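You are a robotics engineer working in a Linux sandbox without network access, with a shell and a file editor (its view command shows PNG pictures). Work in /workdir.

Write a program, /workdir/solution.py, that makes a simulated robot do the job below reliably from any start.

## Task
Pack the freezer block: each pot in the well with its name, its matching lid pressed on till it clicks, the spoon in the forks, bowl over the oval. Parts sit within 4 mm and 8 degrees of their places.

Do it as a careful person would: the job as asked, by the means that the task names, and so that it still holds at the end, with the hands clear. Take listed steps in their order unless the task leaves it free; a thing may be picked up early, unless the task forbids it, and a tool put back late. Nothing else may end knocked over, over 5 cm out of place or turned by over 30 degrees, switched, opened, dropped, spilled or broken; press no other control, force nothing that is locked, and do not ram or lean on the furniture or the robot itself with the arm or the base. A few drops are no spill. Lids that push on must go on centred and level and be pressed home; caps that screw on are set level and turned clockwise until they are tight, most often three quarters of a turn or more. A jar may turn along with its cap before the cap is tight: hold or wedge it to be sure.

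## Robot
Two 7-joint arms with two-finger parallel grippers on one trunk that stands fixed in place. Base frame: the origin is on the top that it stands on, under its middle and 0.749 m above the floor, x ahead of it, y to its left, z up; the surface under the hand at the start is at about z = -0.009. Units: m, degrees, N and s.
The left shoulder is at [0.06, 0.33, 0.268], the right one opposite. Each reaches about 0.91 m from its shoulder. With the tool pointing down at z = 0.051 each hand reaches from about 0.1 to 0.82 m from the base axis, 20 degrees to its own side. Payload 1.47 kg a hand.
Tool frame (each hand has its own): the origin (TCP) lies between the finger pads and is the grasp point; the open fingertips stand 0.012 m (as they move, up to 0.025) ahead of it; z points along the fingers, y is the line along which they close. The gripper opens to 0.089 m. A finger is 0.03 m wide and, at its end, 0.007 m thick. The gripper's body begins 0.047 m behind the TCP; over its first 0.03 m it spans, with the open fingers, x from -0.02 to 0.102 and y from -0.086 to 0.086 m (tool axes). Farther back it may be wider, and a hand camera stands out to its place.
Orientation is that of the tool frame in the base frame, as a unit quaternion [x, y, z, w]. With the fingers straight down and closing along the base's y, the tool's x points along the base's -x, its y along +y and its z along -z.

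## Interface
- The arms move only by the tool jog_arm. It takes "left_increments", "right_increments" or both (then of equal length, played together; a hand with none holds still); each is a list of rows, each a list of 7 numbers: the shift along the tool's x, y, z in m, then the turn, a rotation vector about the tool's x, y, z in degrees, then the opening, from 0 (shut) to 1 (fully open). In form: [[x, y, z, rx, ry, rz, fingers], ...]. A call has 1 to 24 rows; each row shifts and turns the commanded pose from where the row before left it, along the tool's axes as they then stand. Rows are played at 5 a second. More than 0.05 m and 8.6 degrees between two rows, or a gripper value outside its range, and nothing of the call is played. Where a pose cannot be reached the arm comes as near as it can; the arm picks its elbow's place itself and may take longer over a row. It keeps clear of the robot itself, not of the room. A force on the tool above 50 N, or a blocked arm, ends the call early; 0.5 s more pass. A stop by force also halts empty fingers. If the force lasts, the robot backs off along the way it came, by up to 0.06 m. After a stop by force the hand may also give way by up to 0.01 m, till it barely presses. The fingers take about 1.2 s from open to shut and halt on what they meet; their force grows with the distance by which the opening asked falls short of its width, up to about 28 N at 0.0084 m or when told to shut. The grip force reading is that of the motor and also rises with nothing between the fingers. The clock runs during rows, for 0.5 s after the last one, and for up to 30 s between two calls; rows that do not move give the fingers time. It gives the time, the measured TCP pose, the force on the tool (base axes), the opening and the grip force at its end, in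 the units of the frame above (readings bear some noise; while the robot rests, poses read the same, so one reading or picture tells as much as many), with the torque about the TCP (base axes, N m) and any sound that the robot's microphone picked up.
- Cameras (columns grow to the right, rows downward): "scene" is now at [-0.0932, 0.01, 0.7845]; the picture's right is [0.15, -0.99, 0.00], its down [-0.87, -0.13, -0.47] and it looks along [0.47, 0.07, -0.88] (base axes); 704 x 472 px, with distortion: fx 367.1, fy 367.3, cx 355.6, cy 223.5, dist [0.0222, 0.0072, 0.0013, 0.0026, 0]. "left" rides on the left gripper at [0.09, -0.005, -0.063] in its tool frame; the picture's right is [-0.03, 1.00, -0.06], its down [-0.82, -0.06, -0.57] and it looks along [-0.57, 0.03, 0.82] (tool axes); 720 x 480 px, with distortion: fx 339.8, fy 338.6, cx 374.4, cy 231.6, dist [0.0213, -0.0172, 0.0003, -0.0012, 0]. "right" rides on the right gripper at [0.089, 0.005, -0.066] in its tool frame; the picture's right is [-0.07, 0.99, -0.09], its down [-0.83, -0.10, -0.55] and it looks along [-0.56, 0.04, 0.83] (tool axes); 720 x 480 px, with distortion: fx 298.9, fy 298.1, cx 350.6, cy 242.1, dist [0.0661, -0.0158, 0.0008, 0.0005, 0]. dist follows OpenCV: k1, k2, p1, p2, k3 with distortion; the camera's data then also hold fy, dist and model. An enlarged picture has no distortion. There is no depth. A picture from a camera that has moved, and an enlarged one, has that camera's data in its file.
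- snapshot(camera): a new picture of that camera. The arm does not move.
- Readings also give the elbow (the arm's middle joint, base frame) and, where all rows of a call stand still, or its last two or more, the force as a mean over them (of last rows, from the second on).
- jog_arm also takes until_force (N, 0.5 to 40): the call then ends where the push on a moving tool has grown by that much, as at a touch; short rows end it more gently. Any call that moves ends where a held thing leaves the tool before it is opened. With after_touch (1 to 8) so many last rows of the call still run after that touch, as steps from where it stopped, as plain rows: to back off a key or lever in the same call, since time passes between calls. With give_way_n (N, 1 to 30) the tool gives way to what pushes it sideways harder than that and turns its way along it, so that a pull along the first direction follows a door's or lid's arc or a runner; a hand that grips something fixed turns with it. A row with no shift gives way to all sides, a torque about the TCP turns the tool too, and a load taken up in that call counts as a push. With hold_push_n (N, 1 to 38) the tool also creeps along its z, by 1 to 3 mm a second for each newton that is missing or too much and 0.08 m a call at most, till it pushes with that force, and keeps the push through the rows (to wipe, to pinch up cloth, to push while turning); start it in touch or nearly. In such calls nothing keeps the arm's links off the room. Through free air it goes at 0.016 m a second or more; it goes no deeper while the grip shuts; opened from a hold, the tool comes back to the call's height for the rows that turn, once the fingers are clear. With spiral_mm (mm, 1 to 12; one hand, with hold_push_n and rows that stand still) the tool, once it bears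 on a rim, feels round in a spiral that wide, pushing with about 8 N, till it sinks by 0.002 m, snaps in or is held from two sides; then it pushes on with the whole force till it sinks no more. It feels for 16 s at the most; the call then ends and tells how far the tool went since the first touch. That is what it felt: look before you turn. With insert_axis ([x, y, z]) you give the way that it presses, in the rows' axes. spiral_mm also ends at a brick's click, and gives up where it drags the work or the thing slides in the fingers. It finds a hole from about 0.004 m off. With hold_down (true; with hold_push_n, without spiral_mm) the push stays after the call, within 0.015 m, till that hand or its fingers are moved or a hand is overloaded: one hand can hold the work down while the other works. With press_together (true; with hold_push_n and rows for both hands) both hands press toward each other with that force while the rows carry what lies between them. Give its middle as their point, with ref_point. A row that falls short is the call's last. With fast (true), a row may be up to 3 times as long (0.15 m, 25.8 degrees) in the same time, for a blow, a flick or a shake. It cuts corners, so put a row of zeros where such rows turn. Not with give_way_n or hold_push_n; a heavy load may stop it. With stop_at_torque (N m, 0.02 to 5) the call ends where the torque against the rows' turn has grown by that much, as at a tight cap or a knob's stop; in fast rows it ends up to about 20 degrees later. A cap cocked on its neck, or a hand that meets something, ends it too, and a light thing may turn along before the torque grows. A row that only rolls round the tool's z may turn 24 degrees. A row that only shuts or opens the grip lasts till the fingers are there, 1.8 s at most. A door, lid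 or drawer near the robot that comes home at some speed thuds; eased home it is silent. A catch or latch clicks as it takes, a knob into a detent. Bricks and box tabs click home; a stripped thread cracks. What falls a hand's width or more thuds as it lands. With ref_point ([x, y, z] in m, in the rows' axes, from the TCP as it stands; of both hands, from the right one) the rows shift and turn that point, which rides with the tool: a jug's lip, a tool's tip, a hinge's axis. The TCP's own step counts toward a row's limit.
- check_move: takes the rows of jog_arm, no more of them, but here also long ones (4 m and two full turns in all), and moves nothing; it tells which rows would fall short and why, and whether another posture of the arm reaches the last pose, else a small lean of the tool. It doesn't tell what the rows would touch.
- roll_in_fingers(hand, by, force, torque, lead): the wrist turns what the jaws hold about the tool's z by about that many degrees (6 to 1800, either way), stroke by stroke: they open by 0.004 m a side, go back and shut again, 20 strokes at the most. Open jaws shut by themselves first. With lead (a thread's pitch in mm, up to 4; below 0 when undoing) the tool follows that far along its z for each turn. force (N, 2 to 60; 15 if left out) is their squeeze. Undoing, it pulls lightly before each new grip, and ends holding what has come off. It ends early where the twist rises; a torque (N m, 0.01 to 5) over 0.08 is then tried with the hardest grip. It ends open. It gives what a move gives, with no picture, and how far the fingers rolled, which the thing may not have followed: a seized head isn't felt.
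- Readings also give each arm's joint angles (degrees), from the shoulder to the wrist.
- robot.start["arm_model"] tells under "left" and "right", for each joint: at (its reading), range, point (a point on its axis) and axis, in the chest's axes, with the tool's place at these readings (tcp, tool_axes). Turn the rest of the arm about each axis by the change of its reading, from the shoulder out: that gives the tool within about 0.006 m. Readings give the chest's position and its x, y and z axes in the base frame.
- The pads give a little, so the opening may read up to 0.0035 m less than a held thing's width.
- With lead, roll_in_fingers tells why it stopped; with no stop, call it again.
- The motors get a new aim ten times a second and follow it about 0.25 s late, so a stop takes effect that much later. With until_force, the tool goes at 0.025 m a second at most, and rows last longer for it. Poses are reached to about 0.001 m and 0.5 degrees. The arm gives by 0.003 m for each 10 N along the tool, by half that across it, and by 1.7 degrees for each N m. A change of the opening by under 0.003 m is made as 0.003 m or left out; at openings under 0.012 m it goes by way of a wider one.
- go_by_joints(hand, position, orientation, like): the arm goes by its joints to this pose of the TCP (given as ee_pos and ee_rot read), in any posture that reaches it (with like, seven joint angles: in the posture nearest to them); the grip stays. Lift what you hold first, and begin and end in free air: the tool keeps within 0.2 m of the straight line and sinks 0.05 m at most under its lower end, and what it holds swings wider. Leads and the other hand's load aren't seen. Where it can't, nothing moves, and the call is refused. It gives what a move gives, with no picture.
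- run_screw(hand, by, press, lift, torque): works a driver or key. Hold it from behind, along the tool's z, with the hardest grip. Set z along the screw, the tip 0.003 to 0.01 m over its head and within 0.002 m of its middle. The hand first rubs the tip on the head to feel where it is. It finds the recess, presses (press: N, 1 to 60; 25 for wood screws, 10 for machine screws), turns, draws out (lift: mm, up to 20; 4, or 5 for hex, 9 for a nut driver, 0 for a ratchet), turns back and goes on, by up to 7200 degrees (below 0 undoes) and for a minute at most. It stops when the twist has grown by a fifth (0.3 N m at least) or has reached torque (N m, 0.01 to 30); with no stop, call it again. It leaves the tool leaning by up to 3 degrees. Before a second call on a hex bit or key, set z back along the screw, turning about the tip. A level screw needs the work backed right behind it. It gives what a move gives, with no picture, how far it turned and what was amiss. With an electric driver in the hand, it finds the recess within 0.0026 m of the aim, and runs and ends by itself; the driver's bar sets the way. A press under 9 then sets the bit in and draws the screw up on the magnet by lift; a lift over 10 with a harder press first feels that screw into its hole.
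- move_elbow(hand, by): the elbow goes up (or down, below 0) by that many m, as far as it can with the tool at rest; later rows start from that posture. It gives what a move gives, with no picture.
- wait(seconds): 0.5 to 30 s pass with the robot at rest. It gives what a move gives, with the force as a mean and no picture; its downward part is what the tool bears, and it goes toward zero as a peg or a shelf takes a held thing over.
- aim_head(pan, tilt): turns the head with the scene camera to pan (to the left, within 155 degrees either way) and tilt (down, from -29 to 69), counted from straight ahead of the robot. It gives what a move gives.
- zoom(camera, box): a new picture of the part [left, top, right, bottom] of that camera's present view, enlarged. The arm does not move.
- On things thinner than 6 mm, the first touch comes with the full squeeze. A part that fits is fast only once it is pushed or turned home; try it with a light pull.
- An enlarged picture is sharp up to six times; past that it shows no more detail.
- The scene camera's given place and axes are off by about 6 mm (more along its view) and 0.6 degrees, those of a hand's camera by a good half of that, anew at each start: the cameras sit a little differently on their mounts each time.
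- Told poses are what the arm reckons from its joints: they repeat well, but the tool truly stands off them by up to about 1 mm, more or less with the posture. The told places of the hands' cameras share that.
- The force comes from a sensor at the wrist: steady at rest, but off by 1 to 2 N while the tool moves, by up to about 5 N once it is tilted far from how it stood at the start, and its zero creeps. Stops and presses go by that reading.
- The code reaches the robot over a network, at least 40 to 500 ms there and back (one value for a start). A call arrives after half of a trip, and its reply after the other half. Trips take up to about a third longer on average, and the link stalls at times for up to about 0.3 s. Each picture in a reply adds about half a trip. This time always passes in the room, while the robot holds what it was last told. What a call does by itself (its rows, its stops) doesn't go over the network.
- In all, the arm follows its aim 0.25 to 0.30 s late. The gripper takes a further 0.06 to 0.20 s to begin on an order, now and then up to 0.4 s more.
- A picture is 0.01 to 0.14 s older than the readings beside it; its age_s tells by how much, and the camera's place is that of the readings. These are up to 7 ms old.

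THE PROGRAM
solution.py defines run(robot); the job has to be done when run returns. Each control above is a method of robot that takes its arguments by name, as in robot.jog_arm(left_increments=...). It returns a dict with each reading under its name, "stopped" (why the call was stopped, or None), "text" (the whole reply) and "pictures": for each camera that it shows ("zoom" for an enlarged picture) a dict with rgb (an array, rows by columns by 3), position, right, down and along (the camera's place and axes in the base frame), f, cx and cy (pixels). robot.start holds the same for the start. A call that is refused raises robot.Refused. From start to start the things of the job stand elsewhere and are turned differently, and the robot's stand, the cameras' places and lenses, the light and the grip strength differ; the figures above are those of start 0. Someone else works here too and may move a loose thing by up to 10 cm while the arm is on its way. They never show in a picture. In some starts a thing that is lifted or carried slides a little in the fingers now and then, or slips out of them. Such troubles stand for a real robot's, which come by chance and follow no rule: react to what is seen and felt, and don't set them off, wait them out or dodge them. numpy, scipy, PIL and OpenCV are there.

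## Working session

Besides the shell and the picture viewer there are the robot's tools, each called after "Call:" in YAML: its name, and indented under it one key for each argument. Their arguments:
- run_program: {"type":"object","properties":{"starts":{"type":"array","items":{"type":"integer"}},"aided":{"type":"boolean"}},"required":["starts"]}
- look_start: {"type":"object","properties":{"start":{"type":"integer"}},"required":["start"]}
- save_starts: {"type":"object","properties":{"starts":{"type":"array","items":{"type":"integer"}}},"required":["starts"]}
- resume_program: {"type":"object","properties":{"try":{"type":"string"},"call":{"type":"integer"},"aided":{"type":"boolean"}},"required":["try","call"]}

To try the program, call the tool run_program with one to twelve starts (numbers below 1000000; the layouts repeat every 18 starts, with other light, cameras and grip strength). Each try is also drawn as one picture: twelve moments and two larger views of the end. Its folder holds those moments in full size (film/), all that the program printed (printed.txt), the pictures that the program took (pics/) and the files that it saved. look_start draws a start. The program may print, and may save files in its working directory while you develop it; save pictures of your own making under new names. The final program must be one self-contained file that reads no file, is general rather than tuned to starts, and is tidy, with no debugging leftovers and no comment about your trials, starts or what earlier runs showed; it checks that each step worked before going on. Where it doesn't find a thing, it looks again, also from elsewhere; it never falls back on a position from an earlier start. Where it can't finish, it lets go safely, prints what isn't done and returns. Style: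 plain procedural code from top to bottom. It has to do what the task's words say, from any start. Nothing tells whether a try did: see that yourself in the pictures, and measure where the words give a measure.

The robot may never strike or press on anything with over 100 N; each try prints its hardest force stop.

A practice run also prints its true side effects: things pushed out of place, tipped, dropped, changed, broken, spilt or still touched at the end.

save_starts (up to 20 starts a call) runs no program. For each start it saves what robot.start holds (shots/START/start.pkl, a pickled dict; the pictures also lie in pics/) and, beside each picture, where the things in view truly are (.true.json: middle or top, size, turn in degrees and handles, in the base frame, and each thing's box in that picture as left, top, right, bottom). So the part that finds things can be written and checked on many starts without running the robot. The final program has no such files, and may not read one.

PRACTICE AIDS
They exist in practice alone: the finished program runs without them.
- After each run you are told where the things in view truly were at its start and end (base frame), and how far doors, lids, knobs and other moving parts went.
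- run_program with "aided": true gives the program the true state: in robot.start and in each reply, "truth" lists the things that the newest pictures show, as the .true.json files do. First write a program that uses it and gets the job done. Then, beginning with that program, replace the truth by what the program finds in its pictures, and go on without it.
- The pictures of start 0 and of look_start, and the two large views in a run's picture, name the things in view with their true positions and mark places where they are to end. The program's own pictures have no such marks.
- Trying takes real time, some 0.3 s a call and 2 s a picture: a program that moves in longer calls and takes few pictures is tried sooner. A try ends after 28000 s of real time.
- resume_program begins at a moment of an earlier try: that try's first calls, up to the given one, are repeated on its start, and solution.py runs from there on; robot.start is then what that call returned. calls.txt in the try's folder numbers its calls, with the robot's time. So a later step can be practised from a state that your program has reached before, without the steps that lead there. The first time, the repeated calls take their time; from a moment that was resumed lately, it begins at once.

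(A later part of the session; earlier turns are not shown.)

View /workdir/o.png

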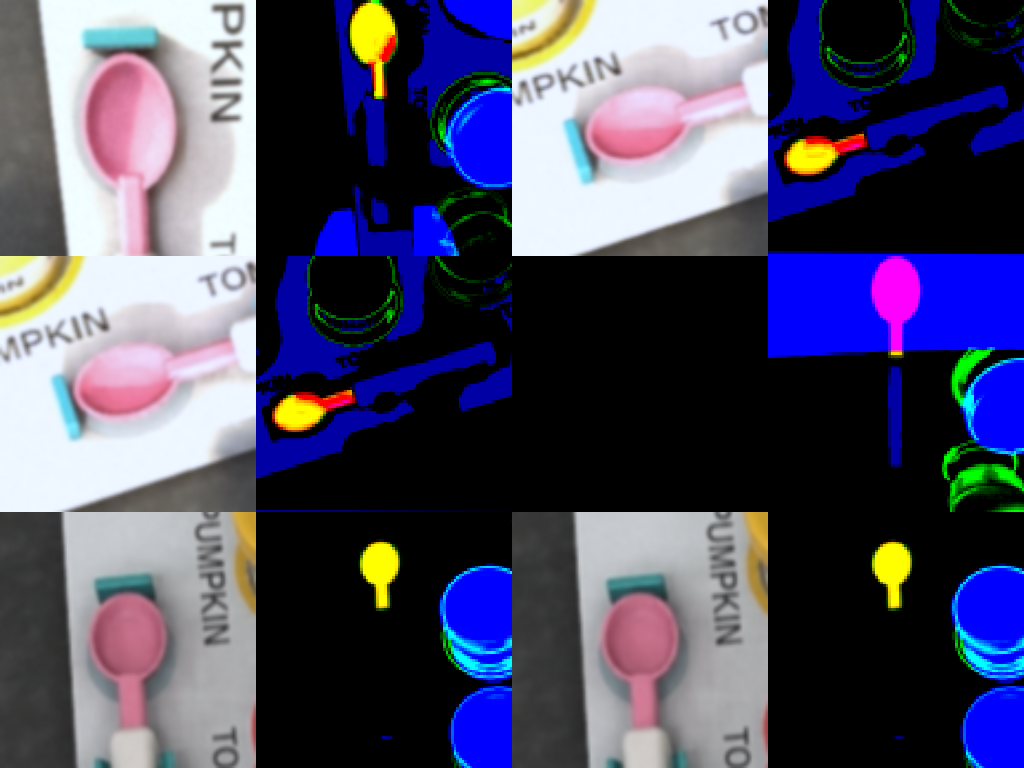

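```bash
cd /workdir && cat mk.sh && wc -l p1.py p2.py p3.py dev.py && cat p1.py
```

```text
#!/bin/bash
cd /workdir; cat p1.py p2.py p3.py > prog.py; cat prog.py "$@" > solution.py
  757 p1.py
  462 p2.py
  517 p3.py
   90 dev.py
 1826 total
"""Pack the freezer block: pots into their wells, lids pressed on, the spoon into the forks.

Poses are 4 x 4 matrices in the base frame. A tool pose has a heading (where its camera side
points) and a lean about the closing axis. Part sizes are nominal and are multiplied by the scale
that is measured on the block. `w` holds the robot and all that is known about the scene.
"""
from functools import partial
from itertools import chain, islice, product
from types import SimpleNamespace

import cv2
import numpy as np
from numpy.linalg import inv, norm
from scipy import ndimage
from scipy.optimize import least_squares, linear_sum_assignment
from scipy.sparse import coo_matrix
from scipy.sparse.csgraph import dijkstra
from scipy.spatial.transform import Rotation

MM = 0.001
TURNED_OVER = np.diag([1.0, -1, -1, 1])


# ---------------------------------------------------------------------------------- geometry

def pose(point=(0, 0, 0), turn=(0, 0, 0)):
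    matrix = np.eye(4)
    matrix[:3, :3] = cv2.Rodrigues(np.radians(np.array(turn, float)))[0]
    matrix[:3, 3] = point
    return matrix


def tool_pose(point, heading, lean=0):
    return pose(point, (0, 0, heading)) @ TURNED_OVER @ pose(turn=(0, lean, 0))


def apply(matrix, points):
    return np.asarray(points) @ matrix[:3, :3].T + matrix[:3, 3]


def raised(matrix, by):
    return pose((0, 0, by)) @ matrix


def turning(vector, onto):
    return pose(turn=Rotation.align_vectors([onto], [vector])[0].as_rotvec(degrees=True))


def turn_between(first, second):
    return Rotation.from_matrix(first[:3, :3].T @ second[:3, :3]).as_rotvec(degrees=True)


def gap_between(first, second):
    return norm(first[:3, 3] - second[:3, 3])


def level_gap(first, second):
    return norm(first[:2, 3] - second[:2, 3])


def angle_between(first, second):
    return norm(turn_between(first, second))


def tilt_of(matrix):
    return np.degrees(np.arccos(np.clip(matrix[2, 2], -1, 1)))


def azimuth(vector):
    return np.degrees(np.arctan2(vector[1], vector[0]))


def direction(degrees):
    return np.stack([np.cos(np.radians(degrees)), np.sin(np.radians(degrees))], -1)


def unit(vector):
    return vector / (norm(vector) + 1e-12)


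def angle_about(axis, first, second):
    return azimuth((first @ second, np.linalg.det([axis, first, second])))


def wrap(degrees):
    return (degrees + 180) % 360 - 180


def lathe(*profile):
    """Points of a round piece from (radius, height) pairs in mm."""
    circle = direction(np.arange(0, 360, 10))
    return np.vstack([np.c_[circle * r, np.full(len(circle), z)] for r, z in profile]) * MM


def box(xs, ys, zs):
    """All points with these coordinates in mm."""
    return np.array(list(product(xs, ys, zs)), float) * MM


# ------------------------------------------------------------------- the parts and the robot

FOODS = {"orange": "carrot", "green": "pea", "purple": "beetroot",
         "yellow": "pumpkin", "red": "tomato", "brown": "lentil"}
# A colour is a complex number: its angle is the hue, its length the saturation.
PRIMARIES = np.exp(2j * np.pi / 3 * np.arange(3))
COLOURS = {name: saturation * np.exp(1j * np.radians(hue)) for name, hue, saturation in (
    ("red", 4, 0.38), ("orange", 25, 0.36), ("brown", 22, 0.21), ("yellow", 46, 0.31),
    ("green", 115, 0.22), ("purple", -88, 0.17), ("pink", -13, 0.16), ("teal", 188, 0.2))}

# A part is a list of convex pieces about its middle, each with its paint.
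SHAPES = {
    "pot": [(lathe((22, -23), (23, -22), (23, -4)), "colour"),
            (lathe((23.1, -4), (23.1, 11)), "label"),
            (lathe((23, 11), (24.9, 13.5), (24.9, 15.5), (22.4, 23)), "colour")],
    "lid": [(lathe((26, -6), (26, 4.5), (25.5, 5.6), (24.5, 6)), "colour")],
    "spoon": [(lathe((7, -6.5), (10.5, -3.5), (12, 1)) * (4 / 3, 1, 1) - (54 * MM, 0, 0), "colour"),
              (box((-39, -20), (-3.3, 3.3), (-3.5, 1.5)), "colour"),
              (np.vstack([box((-20, 70), (-4, 4), (-4, 4)), box((-17, 67), (-7, 7), (-4, 4)),
                          box((-17, 67), (-4, 4), (-7, 7))]), "white")]}
OWN_AXIS = {"pot": 2, "lid": 2, "spoon": 0}
GRIP_WIDTH = {"pot": 50 * MM, "lid": 52 * MM, "spoon": 14 * MM}
GRIP_POINT = {"pot": np.array([0, 0, 14.5 * MM]), "lid": np.zeros(3),
              "spoon": np.array([25, 0, 6]) * MM}
BOWL = np.array([-54 * MM, 0, 0])
# The freedoms of a part that lies on a level top: x, y and the turn about z.
SLIDING = np.eye(6)[[0, 1, 5]]
# Tilts at which a part that is being turned over may be let go.
PART_TURNS = {"pot": (12, 25, 90), "lid": (20, 45, 62), "spoon": (30, 120)}
# Misfits up to which an outline is exactly, clearly or just about that of the part.
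EXACT_FIT, CLEAR_FIT, LOOSE_FIT = 0.13, 0.25, 0.45

# The block's frame lies on its top, in the middle of the six wells.
WELLS = box((0, -80, 80), (-41, 41), (0,))
RING_MIDDLE, RING_EDGE = 27.7 * MM, 29.45 * MM
BLOCK_HEIGHT = 24 * MM
BLOCK_TOP = box((-120, 120), (-124, 82), (0,))
FORKS = [box((-10, 0), (-117, -93), (13,)), box((50, 60), (-117, -93), (13,)),
         box((-75, -72), (-114, -96), (13,)), box((72, 75), (-114, -96), (13,))]
CRADLE = np.array([0, -105, 0]) * MM
SEAT_HEIGHT = {"pot": 7 * MM, "lid": 30.2 * MM, "spoon": 7 * MM}
SEAT_DEPTH = {"pot": 16 * MM, "lid": 6 * MM, "spoon": 13 * MM}
SEAT_SLACK = {"pot": 3 * MM, "lid": 2.5 * MM, "spoon": 3 * MM}

SHOULDERS = {"left": np.array([0.06, 0.33, 0.268]), "right": np.array([0.06, -0.33, 0.268])}
SIDE, OTHER = {"left": 1, "right": -1}, {"left": "right", "right": "left"}
UPPER_ARM, FOREARM, WRIST_OFFSET, WRIST = 0.2977, 0.3512, 0.076, np.array([0, 0, -0.247])
UPPER_ARM_CRANK, FOREARM_CRANK, ARM_RADIUS = 10.16, 12.75, 0.085
CAMERA, CAMERA_AXIS = np.array([0.09, 0, -0.064]), np.array([-0.47, 0, 0.88])
HEAD_POLE = np.linspace((-0.01, 0, 0.1), (-0.16, 0, 0.75), 12)
HAND_BODY = [box((20, 108), (-25, 25), (-47, -90)), box((-38, 38), (-55, 55), (-80, -130)),
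             box((-54, 0), (-30, 30), (-85, -150)), lathe((48, -150), (55, -247))]
HAND_OUTLINE = np.vstack([*HAND_BODY, box((-12, 12), (-75, 75), (-50,)),
                          box((-16, 16), (-42, 42), (20,))])
# The foot, plate and pole of the head's stand, then the plate, column and plugs of each arm.
ROBOT_FEET = [lathe((56, 70)), box((-80, 74), (-26, 26), (107,)), box((-40, 15), (-18, 18), (300,))]
ROBOT_FEET += [points + shoulder * (1, 1, 0) for shoulder in SHOULDERS.values() for points in (
    box((-95, 78), (-66, 66), (5,)), lathe((65, 20)), lathe((52, 300)),
    box((-100, 0), (-35, 35), (70,)))]

# Openings of the fingers: fully open, to press on a lid, and to hold a lid by its hollow.
FULL_WIDTH, PRESS_WIDTH, SPREAD_WIDTH = 0.0887, 0.014, 0.034
# How much wider than a part the fingers are to pass over it, and how much narrower to grip it.
PLAY, TIGHT_PLAY, SQUEEZE = 0.012, 0.005, 0.014
FINGER_HALF, ON_FINGERTIPS = 0.015, pose((0, 0, 22.5 * MM))
LEANS = (0, -10, 10, -20, 20, -27, 32, 45, 60, 70)
# Heights of an empty hand, of a handover, and of what is too tall to carry a part over.
HOVER, HANDOVER, TALL = 0.16, 0.22, 0.09
# The gap under a carried part, and how far the hand may stand out past the table's edge.
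CARRY_GAP, OVERHANG = 0.014, 0.03
ROWS = 24

MAP_CORNER, MAP_SIZE, CELL = np.array([-0.3, -0.9]), (620, 900), 2 * MM
EDGE_BINS = np.linspace(0, 1.2, 121)


def tip_length(width):
    """How far the fingertips stand ahead of the TCP; the fingers swing on 55 mm links."""
    return np.sqrt(0.055 ** 2 - (width / 2 - 0.0092) ** 2) - 0.0298


def gripper_pieces(width):
    """Convex pieces of the fingers, the knuckles and the palm, in the tool's frame."""
    inner, tip = width / 2 / MM, tip_length(width) / MM
    finger = [np.vstack([box((-16, 16), (inner, inner + 7), (tip, tip - 42)),
                         box((-9, 9), (inner + 12.5,), (tip - 7, tip - 42))]),
              np.vstack([box((-12, 12), (inner, inner + 13), (tip - 40,)),
                         box((-12, 12), (inner * 0.6, inner * 0.75 + 50), (tip - 66, tip - 76))])]
    palm = box((-20, 20), (-48, 48), (-47, -77))
    return finger + [piece * (1, -1, 1) for piece in finger] + [palm]


def map_points(height):
    """The middles of the cells of a map of the table, at this height."""
    flat = np.moveaxis(np.indices(MAP_SIZE), 0, -1) * CELL + MAP_CORNER
    return np.dstack([flat, np.full(MAP_SIZE, height)])


def cells_of(points):
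    cells = np.rint((points[:, :2] - MAP_CORNER) / CELL).astype(int)
    return tuple(np.clip(cells, 0, np.subtract(MAP_SIZE, 1)).T)


def pieces_of(w, thing, place=None):
    place = thing.pose if place is None else place
    return [apply(place, points * w.scale) for points, _ in SHAPES[thing.kind]]


def heights_of(w, thing, place=None):
    return np.vstack(pieces_of(w, thing, place))[:, 2]


def seat_of(w, thing, well=None):
    """The pose in which the thing is to end, or would sit at another well."""
    point = CRADLE if thing.kind == "spoon" else w.wells[well or thing.colour]
    return w.block @ pose((point + (0, 0, SEAT_HEIGHT[thing.kind])) * w.scale)


def over_block(w, points, margin):
    offsets = apply(inv(w.block), points) / w.scale - BLOCK_TOP.mean(0)
    return (abs(offsets) < np.ptp(BLOCK_TOP, axis=0) / 2 + margin)[..., :2].all(-1)


def ground_under(w, points):
    return np.where(over_block(w, points, 0), w.block[2, 3], w.table)


def located(w):
    return [thing for thing in w.things if thing.pose is not None]


# ---------------------------------------------------------------------------------- pictures

def call(w, name, **arguments):
    reply = getattr(w.robot, name)(**arguments)
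    if "left_ee_pos" in reply:
        w.reading = reply
    if w.current and any(sound in str(reply.get("heard")) for sound in ("snap", "click")):
        w.current.clicked = True
    w.blockages += "blocked" in str(reply.get("stopped"))
    return reply


def measured(w, hand):
    turn = Rotation.from_quat(w.reading[hand + "_ee_rot"]).as_rotvec(degrees=True)
    return pose(w.reading[hand + "_ee_pos"], turn)


def project(view, points):
    local = (np.asarray(points) - view.pose[:3, 3]) @ view.pose[:3, :3]
    return local[..., :2] / np.maximum(local[..., 2:], 0.01) * view.focal + view.centre


def back_project(view, pixels, height):
    """The points at this height that the pixels show."""
    flat = (np.asarray(pixels) - view.centre) / view.focal
    rays = flat @ view.pose[:3, :2].T + view.pose[:3, 2]
    return view.pose[:3, 3] + rays * (height - view.pose[2, 3]) / np.minimum(rays[..., 2:], -0.01)


def sample(image, pixels, border=0):
    pixels = np.clip(pixels, -9, 9999).astype(np.float32)
    return cv2.remap(image, pixels, None, cv2.INTER_LINEAR, borderValue=border)


def fill(image, pixels, value=1.0):
    outline = cv2.convexHull(np.round(np.clip(pixels, -9999, 9999)).astype(np.int32))
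    cv2.fillConvexPoly(image, outline, float(value))


def blurred(image, sigma):
    return cv2.GaussianBlur(image, (0, 0), sigma)


def grown(image, radius):
    size = 2 * int(round(radius)) + 1
    return cv2.dilate(image, cv2.getStructuringElement(cv2.MORPH_ELLIPSE, (size, size)))


def silhouette(view, pieces, margin):
    """Where the pieces show in the picture, widened by the margin."""
    image = np.zeros(view.rgb.shape[:2], np.float32)
    spread = np.vstack([np.eye(3), -np.eye(3)]) * margin
    for points in pieces:
        fill(image, project(view, (points[:, None] + spread).reshape(-1, 3)))
    return image


def chroma_of(rgb):
    return rgb @ PRIMARIES / (rgb.sum(-1) + 20)


def median_colour(chroma):
    return np.median(chroma.real) + 1j * np.median(chroma.imag)


def hue_gap(first, second):
    return abs(np.angle(np.divide(first, second), deg=True))


def resembles(chroma, tint):
    """Whether a colour has the tint's hue; the warm hues lie much closer together than the rest."""
    ratio = chroma / tint
    spread = 0.22 if hue_gap(tint, COLOURS["red"]) < 62 else 0.55
    same_hue = abs(ratio.imag) < spread * ratio.real
    return same_hue & (abs(chroma) > 0.09) & (abs(ratio.real - 1) < 0.58)


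def colours_like(tint):
    return [name for name in COLOURS if hue_gap(COLOURS[name], tint) < 16]


def colour_cost(seen, name):
    ratio = seen / COLOURS[name] + 1e-6
    return (np.angle(ratio, deg=True) / 9) ** 2 + (np.log(abs(ratio)) / 0.25) ** 2


def make_view(w, camera, picture):
    """A white-balanced pinhole picture, with a mask of what the gripper hides."""
    axes = Rotation.from_matrix(np.array([picture[k] for k in ("right", "down", "along")]).T)
    told = pose(picture["position"], axes.as_rotvec(degrees=True))
    focal = np.array([picture["f"], picture.get("fy", picture["f"])])
    centre = np.array([picture["cx"], picture["cy"]]) - 0.5
    matrix = np.array([[focal[0], 0, centre[0]], [0, focal[1], centre[1]], [0, 0, 1]])
    distortion = np.array(picture.get("dist", np.zeros(5)), float)
    rgb = blurred(np.float32(picture["rgb"]), 0.7)
    some = rgb[::4, ::4].reshape(-1, 3)
    grey = some[(abs(chroma_of(some)) < 0.09) & (some.min(1) > 20) & (some.max(1) < 245)]
    if len(grey):
        rgb /= np.median(grey / grey.mean(1, keepdims=True), 0)
    view = SimpleNamespace(camera=camera, told=told, pose=told @ w.mount[camera], focal=focal,
                           centre=centre, rgb=cv2.undistort(rgb, matrix, distortion))
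    view.hidden = np.float32(cv2.undistort(np.ones_like(rgb[..., 0]), matrix, distortion) < 0.99)
    if camera in SHOULDERS:
        tool, pieces = measured(w, camera), gripper_pieces(w.reading[camera + "_width"])
        gripper = silhouette(view, [apply(tool, points) for points in pieces], 0.8 * MM)
        view.hidden = np.maximum(view.hidden, gripper)
    return view


def look(w, camera):
    return make_view(w, camera, call(w, "snapshot", camera=camera)["pictures"][camera])


def look_closer(w, view, point, radius):
    """An enlarged picture of what lies within the radius of a point."""
    size = np.array(view.rgb.shape[1::-1])
    share = 2 * radius * view.focal[1] / apply(inv(view.pose), point)[2] / size[1]
    half = size * np.clip(share, 1 / 6, 0.9) / 2
    middle = np.clip(project(view, point), half, size - half)
    corners = [int(value) for value in (*(middle - half), *(middle + half))]
    reply = call(w, "zoom", camera=view.camera, box=corners)
    return make_view(w, view.camera, reply["pictures"]["zoom"])


# ------------------------------------------------------------------------- finding the block

def search_block(view, near):
    """The pose and scale at which a white top with six coloured rings best fits the picture."""
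    height = BLOCK_HEIGHT if near is None else near[2, 3]
    yaws = np.arange(0, 360, 2) if near is None else azimuth(near[:, 0]) + np.arange(-6, 7, 2)
    rgb = sample(view.rgb * (1 - view.hidden[..., None]), project(view, map_points(height)))
    white = np.clip(rgb.mean(-1) / np.percentile(view.rgb, 97) / 0.6, 0, 1)
< truncated lines 371-475 >
...olours for _, edges in sightings])
    seen = [median_colour(colours[wells == index]) for index in range(len(WELLS))]
    costs = np.nan_to_num([[colour_cost(colour, name) for colour in seen] for name in FOODS])
    w.wells = dict(zip(FOODS, WELLS[linear_sum_assignment(costs)[1]]))


# ------------------------------------------------------------------------- finding the parts

def colour_mask(rgb, tint):
    """The share of each pixel that this colour covers, also where it fades smoothly into glare."""
    ratio = chroma_of(rgb) / tint
    same_hue = np.clip((0.095 - abs(ratio.imag * tint)) / 0.03, 0, 1)
    strong = np.clip((ratio.real - 0.35) / 0.25, 0, 1) * np.clip((2.1 - ratio.real) / 0.3, 0, 1)
    plain = same_hue * strong > 0.5
    amount = (rgb ** 2.2 @ PRIMARIES / tint).real
    smooth = norm(np.gradient(np.log(rgb.mean(-1) + 5)), axis=0) < 5.5 / len(rgb)
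    pale = smooth & (same_hue > 0.5) & (ratio.real > 0.1)
    pale &= amount > np.median([0, *amount[plain]]) / 2
    core = ndimage.binary_propagation(grown(np.float32(~plain), 3) == 0, mask=pale) | plain
    core = 1 - grown(np.float32(~core), 3)
    level = blurred(amount * core, 2.5) / (blurred(core, 2.5) + 1e-9) + 1e-9
    share = np.where(grown(core, 6), np.clip(amount / level, 0, 1), strong)
    return np.maximum(core, same_hue * share)


def cut_patch(w, view, thing, place, margin, size):
    """A small square mask of where the thing's colour, or a white handle on dark ground, shows."""
    radius = norm(np.vstack(pieces_of(w, thing, np.eye(4))), axis=1).max() + margin
    ray = apply(inv(view.pose), place[:3, 3])
    patch = SimpleNamespace(pose=view.pose @ turning((0, 0, 1), ray), centre=(size - 1) / 2,
                            focal=size / 2 * norm(ray) / radius)
    fine = (np.dstack(np.meshgrid(*[np.arange(3 * size)] * 2)) - 1) / 3
    rays = np.dstack([(fine - patch.centre) / patch.focal, np.ones(fine.shape[:2])])
    pixels = project(view, apply(patch.pose, rays))
    rgb = blurred(sample(view.rgb, pixels), 0.8)

    alike = colours_like(thing.tint)
    others = [points for other in located(w) for points in pieces_of(w, other) if other is not thing
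              and (other.colour in alike or gap_between(other.pose, view.pose) < norm(ray))]
    unknown = sample(np.maximum(view.hidden, silhouette(view, others, 1.5 * MM)), pixels, 1)
    on_block = apply(inv(w.block), back_project(view, pixels, w.block[2, 3])) / w.scale
    for name in w.wells.keys() & alike:
        unknown[abs(norm(on_block - w.wells[name], axis=-1) - RING_MIDDLE) < 4 * MM] = 1

    chroma, middle = chroma_of(rgb), norm(rays[..., :2], axis=-1) * norm(ray) < radius - margin
    own = middle & (unknown == 0) & resembles(chroma, thing.tint)
    target = colour_mask(rgb, median_colour(chroma[own]) if own.any() else thing.tint)
    bright, dark = rgb.min(-1), np.zeros_like(target)
    if thing.kind == "spoon":
        ground = ndimage.grey_opening(np.where(unknown > 0, 255, bright), int(size * 0.05 / radius))
        block = apply(w.block, np.vstack([BLOCK_TOP, BLOCK_TOP - (0, 0, BLOCK_HEIGHT)]) * w.scale)
        off_block = 1 - sample(silhouette(view, [block], 4 * MM), pixels)
        dark = off_block * (ground < 0.5 * bright.max())
        pale = np.clip((bright / (ground + 4) - 1.5) / 0.4, 0, 1) * (abs(chroma) < 0.1)
        target = np.maximum(target, pale * dark)
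    bleached = (bright > 225) * (1 - target)
    patch.target, patch.weight, patch.dark = (
        cv2.resize(np.float32(image), (size, size), interpolation=cv2.INTER_AREA).ravel()
        for image in (target, (1 - unknown) * (1 - 0.65 * bleached), dark))
    patch.pixels = fine[1::3, 1::3].reshape(-1, 2)
    return patch


def render(w, patch, thing, place, softness):
    """What the patch would show with the thing at this place."""
    pieces = pieces_of(w, thing, place)
    if norm((apply(inv(w.block), place[:3, 3]) - WELLS * w.scale)[:, :2], axis=1).min() < 0.015:
        pieces = [np.maximum(points, (-9, -9, w.block[2, 3] - 2 * MM)) for points in pieces]
    image = np.zeros(len(patch.pixels))
    paints = [{"colour": 1, "label": 0, "white": patch.dark}[p] for _, p in SHAPES[thing.kind]]
    for index in np.argsort([-norm(points.mean(0) - patch.pose[:3, 3]) for points in pieces]):
        corners = project(patch, pieces[index])
        corners = corners[cv2.convexHull(np.float32(corners), returnPoints=False).ravel()]
        normals = (np.roll(corners, -1, 0) - corners)[:, ::-1] * (1, -1)
        normals /= norm(normals, axis=1, keepdims=True) + 1e-12
        outside = (normals @ patch.pixels.T - (normals * corners).sum(1)[:, None]).max(0)
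        image += (paints[index] - image) * np.clip(0.5 - outside / softness, 0, 1)
    return image


def mismatch(w, patches, thing, place):
    return sum((render(w, patch, thing, place, 2) - patch.target) ** 2 @ patch.weight
               for patch in patches)


def spoon_from_bowl(w, patches, spoon, bowl):
    """The level pose with the bowl at this point in which the handle fits best."""
    places = (pose(bowl, (0, 0, yaw)) @ pose(-BOWL * w.scale) for yaw in range(0, 360, 4))
    return min(places, key=partial(mismatch, w, patches, spoon))


def fit_pose(w, thing, views, place, freedoms, stiffness=0.02):
    """Move the thing along the freedoms (rows: mm and degrees) until its outline fits the views.

    Gives the pose and the misfit, which is the share of the thing's area that does not agree.
    """
    change = np.zeros(len(freedoms))

    def changed(x):
        twist = x @ freedoms
        return pose(place[:3, 3] + twist[:3] * MM, twist[3:]) @ pose(-place[:3, 3]) @ place

    def errors(x):
        images = [(render(w, patch, thing, changed(x), softness) - patch.target) * patch.weight
                  for patch in patches]
        return np.concatenate(images + [stiffness * x])

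    for margin, size, softness in ((0.018, 32, 2.5), (0.007, 64, 1.3)):
        size += size // 2 * (thing.kind == "spoon")
        patches = [cut_patch(w, view, thing, changed(change), margin, size) for view in views]
        change = least_squares(errors, change, x_scale=4, ftol=2e-4, max_nfev=20).x
    wrong = area = 5
    for patch in patches:
        image = render(w, patch, thing, changed(change), softness)
        near = grown(image.reshape(size, size), size / 12).ravel()
        wrong += (abs(image - patch.target) * near) @ patch.weight
        area += image @ patch.weight
    return changed(change), wrong / area


def tumbling(thing, place):
    """The freedoms to shift any way and to turn about all but the thing's own axis."""
    axes = np.delete(place[:3, :3].T, OWN_AXIS[thing.kind], 0)
    return np.vstack([np.eye(6)[:3], np.c_[0 * axes, 3 * axes]])


def fit_on_table(w, thing, view, pixel):
    """The upright pose on the table that best explains the coloured spot at this pixel."""
    heights = heights_of(w, thing, np.eye(4))
    middle = w.table - heights.min()
    point = (*back_project(view, pixel, middle + 0.7 * heights.max())[:2], middle)
    place = pose(point)
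    if thing.kind == "spoon":
        place = spoon_from_bowl(w, [cut_patch(w, view, thing, place, 0.06, 80)], thing, point)
    return fit_pose(w, thing, [view], place, SLIDING)


def chroma_inside(w, view, thing):
    return chroma_of(view.rgb[silhouette(view, pieces_of(w, thing), 0) > view.hidden])


def stray_colour(w, view, known, centres, radius):
    """A mask of the colour near the centres that the known things don't account for."""
    chroma = chroma_of(view.rgb)
    mask = (abs(chroma) > 0.1) & (hue_gap(chroma, COLOURS["teal"]) > 48)
    pieces = [points for thing in known for points in pieces_of(w, thing)]
    mask &= np.maximum(view.hidden, silhouette(view, pieces, 6 * MM)) == 0
    points = back_project(view, np.argwhere(mask)[:, ::-1], w.table)
    mask[mask] = norm((points[:, None] - centres)[..., :2], axis=-1).min(1) < radius
    return np.uint8(mask)


def take_spot(w, view, mask):
    """Take the thickest spot out of the mask and give its pixel; None if only slivers are left."""
    thickness = cv2.distanceTransform(np.pad(mask, 1), cv2.DIST_L2, 5)[1:-1, 1:-1]
    _, radius, _, pixel = cv2.minMaxLoc(thickness)
    depth = apply(inv(view.pose), back_project(view, pixel, w.table))[2]
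    cv2.circle(mask, pixel, int(1.5 * radius + 1), 0, -1)
    return np.array(pixel) if radius * depth / view.focal[0] > 6 * MM and radius > 1.9 else None


def conclude(w, seen, views):
    """Give a sighting the kind that fits best, and its colour where glare dulls that least."""
    seen.kind = min(seen.fits, key=lambda kind: seen.fits[kind][1])
    seen.pose, seen.misfit = seen.fits[seen.kind]
    inside = np.concatenate([chroma_inside(w, view, seen) for view in views])
    inside = inside[(abs(inside) > 0.1) & (hue_gap(inside, seen.tint) < 20)]
    if len(inside):
        seen.tint = median_colour(inside[abs(inside) >= np.percentile(abs(inside), 60)])


def sight_things(w, view, mask):
    """Describe each stray coloured spot: its colour, and how well each kind of part fits it."""
    sightings = []
    for _ in range(30):
        pixel = take_spot(w, view, mask)
        if pixel is None:
            break
        point = back_project(view, pixel, w.table + 0.02)
        core, around = (chroma_of(sample(view.rgb, project(view, point + lathe((r, 0)))[None]))
                        for r in (4, 60))
        tint = median_colour(core)
        if np.median(abs(around)) > 0.08 or min(colour_cost(tint, name) for name in COLOURS) > 16:
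            continue
        close = look_closer(w, view, point, 0.15) if view.camera == "scene" else view
        seen = SimpleNamespace(tint=tint, fits={}, camera=view.camera, checked=False)
        for seen.kind in ("pot", "lid") + ("spoon",) * int(colour_cost(tint, "pink") < 9):
            seen.fits[seen.kind] = fit_on_table(w, seen, close, project(close, point))
        conclude(w, seen, [close])
        mask[silhouette(view, pieces_of(w, seen), 6 * MM) > 0] = 0
        sightings.append(seen)
    return sightings


def shows(w, view, thing):
    """Whether the thing's colour is seen where the thing is believed to be."""
    chroma = chroma_inside(w, view, thing)
    return np.sum(abs(chroma - thing.tint) < 0.6 * abs(thing.tint)) > 0.12 * len(chroma)


def note_table_edges(w, view):
    """Count, for each outward direction and distance, the dark-to-light edge along that line."""
    grid = np.moveaxis(np.mgrid[-1.2:1.2:0.005, -1.2:1.2:0.005, 0:1][..., 0], 0, -1)
    pixels = project(view, grid + (0, 0, w.table))
    visible = grown(sample(view.hidden, pixels, 1), 6) == 0
    light = blurred(np.log(sample(view.rgb.mean(-1), pixels) + 5), 1.5)
    near = light[visible & (norm(grid - (0.25, 0, 0), axis=-1) < 0.3)]
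    if len(near):
        slope, darkest = np.gradient(light), -grown(-light, 4)
        edge = visible & (norm(slope, axis=0) > 0.04) & (darkest < np.percentile(near, 30) + 0.6)
        points, normals = grid[edge][:, :2], azimuth(slope)[edge]
        for angle, counts in enumerate(w.edge_counts):
            distances = points[abs(wrap(normals - angle)) < 10] @ direction(angle)
            counts += np.histogram(distances, EDGE_BINS)[0]


def place_walls(w):
    """Fit the table's four edges; a wall may stand at any but the one behind the robot."""
    on_table = [*SHOULDERS.values(), np.zeros(3)]
    on_table += [thing.pose[:3, 3] for thing in located(w) if not thing.tumbled]
    least = (direction(np.arange(360)) @ np.array(on_table)[:, :2].T).max(1, keepdims=True)
    counts = (w.edge_counts + 1) * (EDGE_BINS[:-1] > least + 0.03)
    first = counts.max(1).reshape(4, 90).sum(0).argmax()
    angles = sorted(range(first, 360, 90), key=lambda angle: abs(wrap(angle)))[:3]
    w.walls = direction(angles), EDGE_BINS[counts[angles].argmax(1)]


def overhang(w, points):
    """How far the points stand out past the edges at which there may be a wall."""
    normals, distances = w.walls
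    return (points[..., :2] @ normals.T - distances).max(-1)


def note_bare_table(w, view):
    """Add to the map of where the table is known to go on, free of anything large."""
    pixels = project(view, map_points(w.table))
    visible = sample(view.hidden, pixels, 1) == 0
    if not (visible & w.bare).any():
        return
    brightness = blurred(sample(view.rgb.max(-1), pixels), 3)
    level = np.percentile(brightness[visible & w.bare], 25)
    alike = np.uint8(visible & (brightness < 1.6 * level))
    regions = ndimage.label(grown(1 - grown(1 - alike, 8), 8) | w.bare)[0]
    joined = np.uint8(np.isin(regions, np.unique(regions[w.bare])))
    w.bare = (grown(1 - grown(joined, 22), 22) == 0) & (overhang(w, map_points(0)) < 0)


def match_things(things, sightings, handicaps=0):
    """Pair each thing with a sighting of its colour and outline, near its place if it had one."""
    costs = np.full((len(things), len(sightings)), np.inf)
    for (row, thing), (column, seen) in product(enumerate(things), enumerate(sightings)):
        near = thing.pose is None or gap_between(thing.pose, seen.pose) < 0.115
        if near and thing.kind in seen.fits:
            misfit = seen.fits[thing.kind][1]
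            outline = 30 * np.tanh(2 * misfit) + 8 * np.log(misfit / seen.misfit)
            costs[row, column] = colour_cost(seen.tint, thing.colour) + outline
    costs = np.minimum(costs + np.reshape(handicaps, (-1, 1)), 40)
    return [(things[row], sightings[column]) for row, column in zip(*linear_sum_assignment(costs))
            if costs[row, column] < 40]


def notice_moves(w, view):
    """Give their new places to parts that have left the old ones; True if there were any."""
    gone = [thing for thing in located(w) if not thing.held and not shows(w, view, thing)]
    if not gone:
        return False
    mask = stray_colour(w, view, located(w), [thing.pose[:3, 3] for thing in gone], 0.15)
    out_of_view = [8 * (len(chroma_inside(w, view, thing)) == 0) for thing in gone]
    matches = match_things(gone, sight_things(w, view, mask), out_of_view)
    moves = [(thing, seen) for thing, seen in matches
             if seen.kind == thing.kind and seen.misfit < CLEAR_FIT]
    for thing, seen in moves:
        thing.pose, thing.packed = seen.pose, False
    return bool(moves)


def follow_block(w, view):
    """Update the block's pose, and with it that of the packed parts; False if it is not seen."""
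    found = refine_block(w, view, w.block, w.scale, (4, 2, 1.5))
    if found is None:
        found = spot_block(w, view)
        found = found and refine_block(w, view, found[0], w.scale, (3, 2, 1.5))
    if found is None or abs(found[0][2, 3] - w.block[2, 3]) > 0.01:
        return False
    block = found[0]
    block[:3, 3] = back_project(view, project(view, block[:3, 3]), w.block[2, 3])
    for thing in located(w):
        if thing.packed:
            thing.pose = block @ inv(w.block) @ thing.pose
    w.block = block
    return True
```

```bash
cd /workdir && sed -n 368,478p p1.py
```

```text
    peaks = np.argwhere(rings == ndimage.maximum_filter(rings, 15))
    peaks = peaks[np.argsort(-rings[tuple(peaks.T)])[:20]]
    border = np.vstack([box((-112, 112), (-100, -20, 60), (0,)), box((-95, 95), (-116, 75), (0,))])
    marks = np.vstack([WELLS, border, 1.25 * border - 0.25 * border.mean(0)])
    best = (-np.inf, None, None)
    for yaw, scale in product(yaws, np.arange(0.88, 1.15, 0.02)):
        offsets = apply(pose(turn=(0, 0, yaw)), marks * scale)[:, :2] / CELL
        middles = (peaks[:, None] - offsets[:len(WELLS)]).reshape(-1, 2)
        cells = (middles[:, None] + offsets)[..., ::-1]
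        wells, on, off = np.split(cells, (len(WELLS), -len(border)), axis=1)
        scores = (3 * sample(rings, wells).clip(0, 0.3).mean(1)
                  + (sample(white, on) - sample(white, off)).mean(1))
        if scores.max() > best[0]:
            middle = middles[scores.argmax()] * CELL + MAP_CORNER
            best = (scores.max(), pose((*middle, height), (0, 0, yaw)), scale)
    return best[1:]


def ring_edges(view, covered, block, scale, reach):
    """Pixels on the rings' outer edges, the well of each, and how many could have been seen."""
    spokes = np.tile(lathe((1000, 0)), (len(WELLS), 1))
    wells = np.repeat(np.arange(len(WELLS)), len(spokes) // len(WELLS))
    step, pad = 0.1 * MM, 17
    radii = RING_EDGE * scale + np.arange(-reach - pad * step, reach + pad * step, step)
    points = WELLS[wells, None] * scale + spokes[:, None] * radii[:, None]
    pixels = project(view, apply(block, points))
    rgb = ndimage.gaussian_filter1d(sample(view.rgb, pixels), 3, axis=1)
    pale, saturation, blocked = rgb.min(-1), abs(chroma_of(rgb)), sample(covered, pixels, 1) > 0
    rows = np.arange(len(wells))
    edge = np.gradient(pale, axis=1)[:, pad:-pad].argmax(1) + pad
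    inner, outer = (rows, edge - pad), (rows, edge + pad)
    free = ~blocked[inner] & ~blocked[outer]
    good = free & (pale[outer] > 1.15 * pale[inner])
    good &= saturation[inner] > saturation[outer] + 0.02
    return SimpleNamespace(pixels=pixels[rows, edge][good], wells=wells[good], free=free.sum(),
                           colours=chroma_of(rgb[inner])[good])


def ring_errors(view, edges, block, scale):
    """How far each edge pixel lies off its ring, in mm."""
    points = apply(inv(block), back_project(view, edges.pixels, block[2, 3]))
    return (norm(points - WELLS[edges.wells] * scale, axis=1) - RING_EDGE * scale) / MM


def refine_block(w, view, block, scale, reaches):
    """The block's pose and ring edges from a first guess, or None if the rings are not there."""
    others = [points for thing in located(w) for points in pieces_of(w, thing)]
    above = [np.maximum(points, (-9, -9, block[2, 3])) for points in others]
    covered = np.maximum(view.hidden, silhouette(view, above, 1.5 * MM))
    change = np.zeros(4)

    def changed(x):
        return block @ pose(x[:3] * MM, (0, 0, x[3]))

    for reach in reaches:
        edges = ring_edges(view, covered, changed(change), scale, reach * MM)
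        if len(edges.wells) < 20:
            return None
        change = least_squares(lambda x: np.r_[ring_errors(view, edges, changed(x), scale), x / 4],
                               change, loss="cauchy", f_scale=reach / 5).x
    close = abs(ring_errors(view, edges, changed(change), scale)) < 0.8
    return (changed(change), edges) if close.sum() > max(20, 0.45 * edges.free) else None


def spot_block(w, view):
    """The block's pose, scale and ring edges in one picture, wherever it stands, or None."""
    guess, scale = search_block(view, w.block)
    found = refine_block(w, view, guess, scale, (8, 5, 3, 2, 2))
    if found is None:
        return None
    block, edges = found
    stretch = (guess[2, 3] - view.pose[2, 3]) / (block[2, 3] - view.pose[2, 3])
    block[:3, 3] = view.pose[:3, 3] + (block[:3, 3] - view.pose[:3, 3]) * stretch
    return block, scale * stretch, edges


def adjust_cameras(w, sightings):
    """Fit the block's pose and scale and the cameras' mounts; gives the sightings that agree."""
    block, cameras = w.block, list(w.mount)
    spread = np.concatenate([np.repeat((6, 0.6) if c == "scene" else (4, 0.4), 3) for c in cameras])

    def errors(x):
        w.block, w.scale = block @ pose(x[:3] * MM, (0, 0, x[3])), x[4] / 100
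        for camera, offset in zip(cameras, x[5:].reshape(-1, 6)):
            w.mount[camera] = pose(offset[:3] * MM, offset[3:])
        for view, _ in sightings:
            view.pose = view.told @ w.mount[view.camera]
        rings = [ring_errors(view, edges, w.block, w.scale) for view, edges in sightings]
        return np.r_[np.arctan(np.concatenate(rings)), 2 * x[5:] / spread]

    start = np.r_[0, 0, 0, 0, 100 * w.scale, np.zeros(len(spread))]
    errors(least_squares(errors, start).x)
    w.table = w.block[2, 3] - BLOCK_HEIGHT * w.scale
    return [seen for seen in sightings if np.median(abs(ring_errors(*seen, w.block, w.scale))) < 2]


def name_wells(w, sightings):
    """Match each food with the well whose ring has its colour."""
    wells = np.concatenate([edges.wells for _, edges in sightings])
    colours = np.concatenate([edges.colours for _, edges in sightings])
    seen = [median_colour(colours[wells == index]) for index in range(len(WELLS))]
    costs = np.nan_to_num([[colour_cost(colour, name) for colour in seen] for name in FOODS])
    w.wells = dict(zip(FOODS, WELLS[linear_sum_assignment(costs)[1]]))


# ------------------------------------------------------------------------- finding the parts

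def colour_mask(rgb, tint):
    """The share of each pixel that this colour covers, also where it fades smoothly into glare."""
    ratio = chroma_of(rgb) / tint
    same_hue = np.clip((0.095 - abs(ratio.imag * tint)) / 0.03, 0, 1)
```

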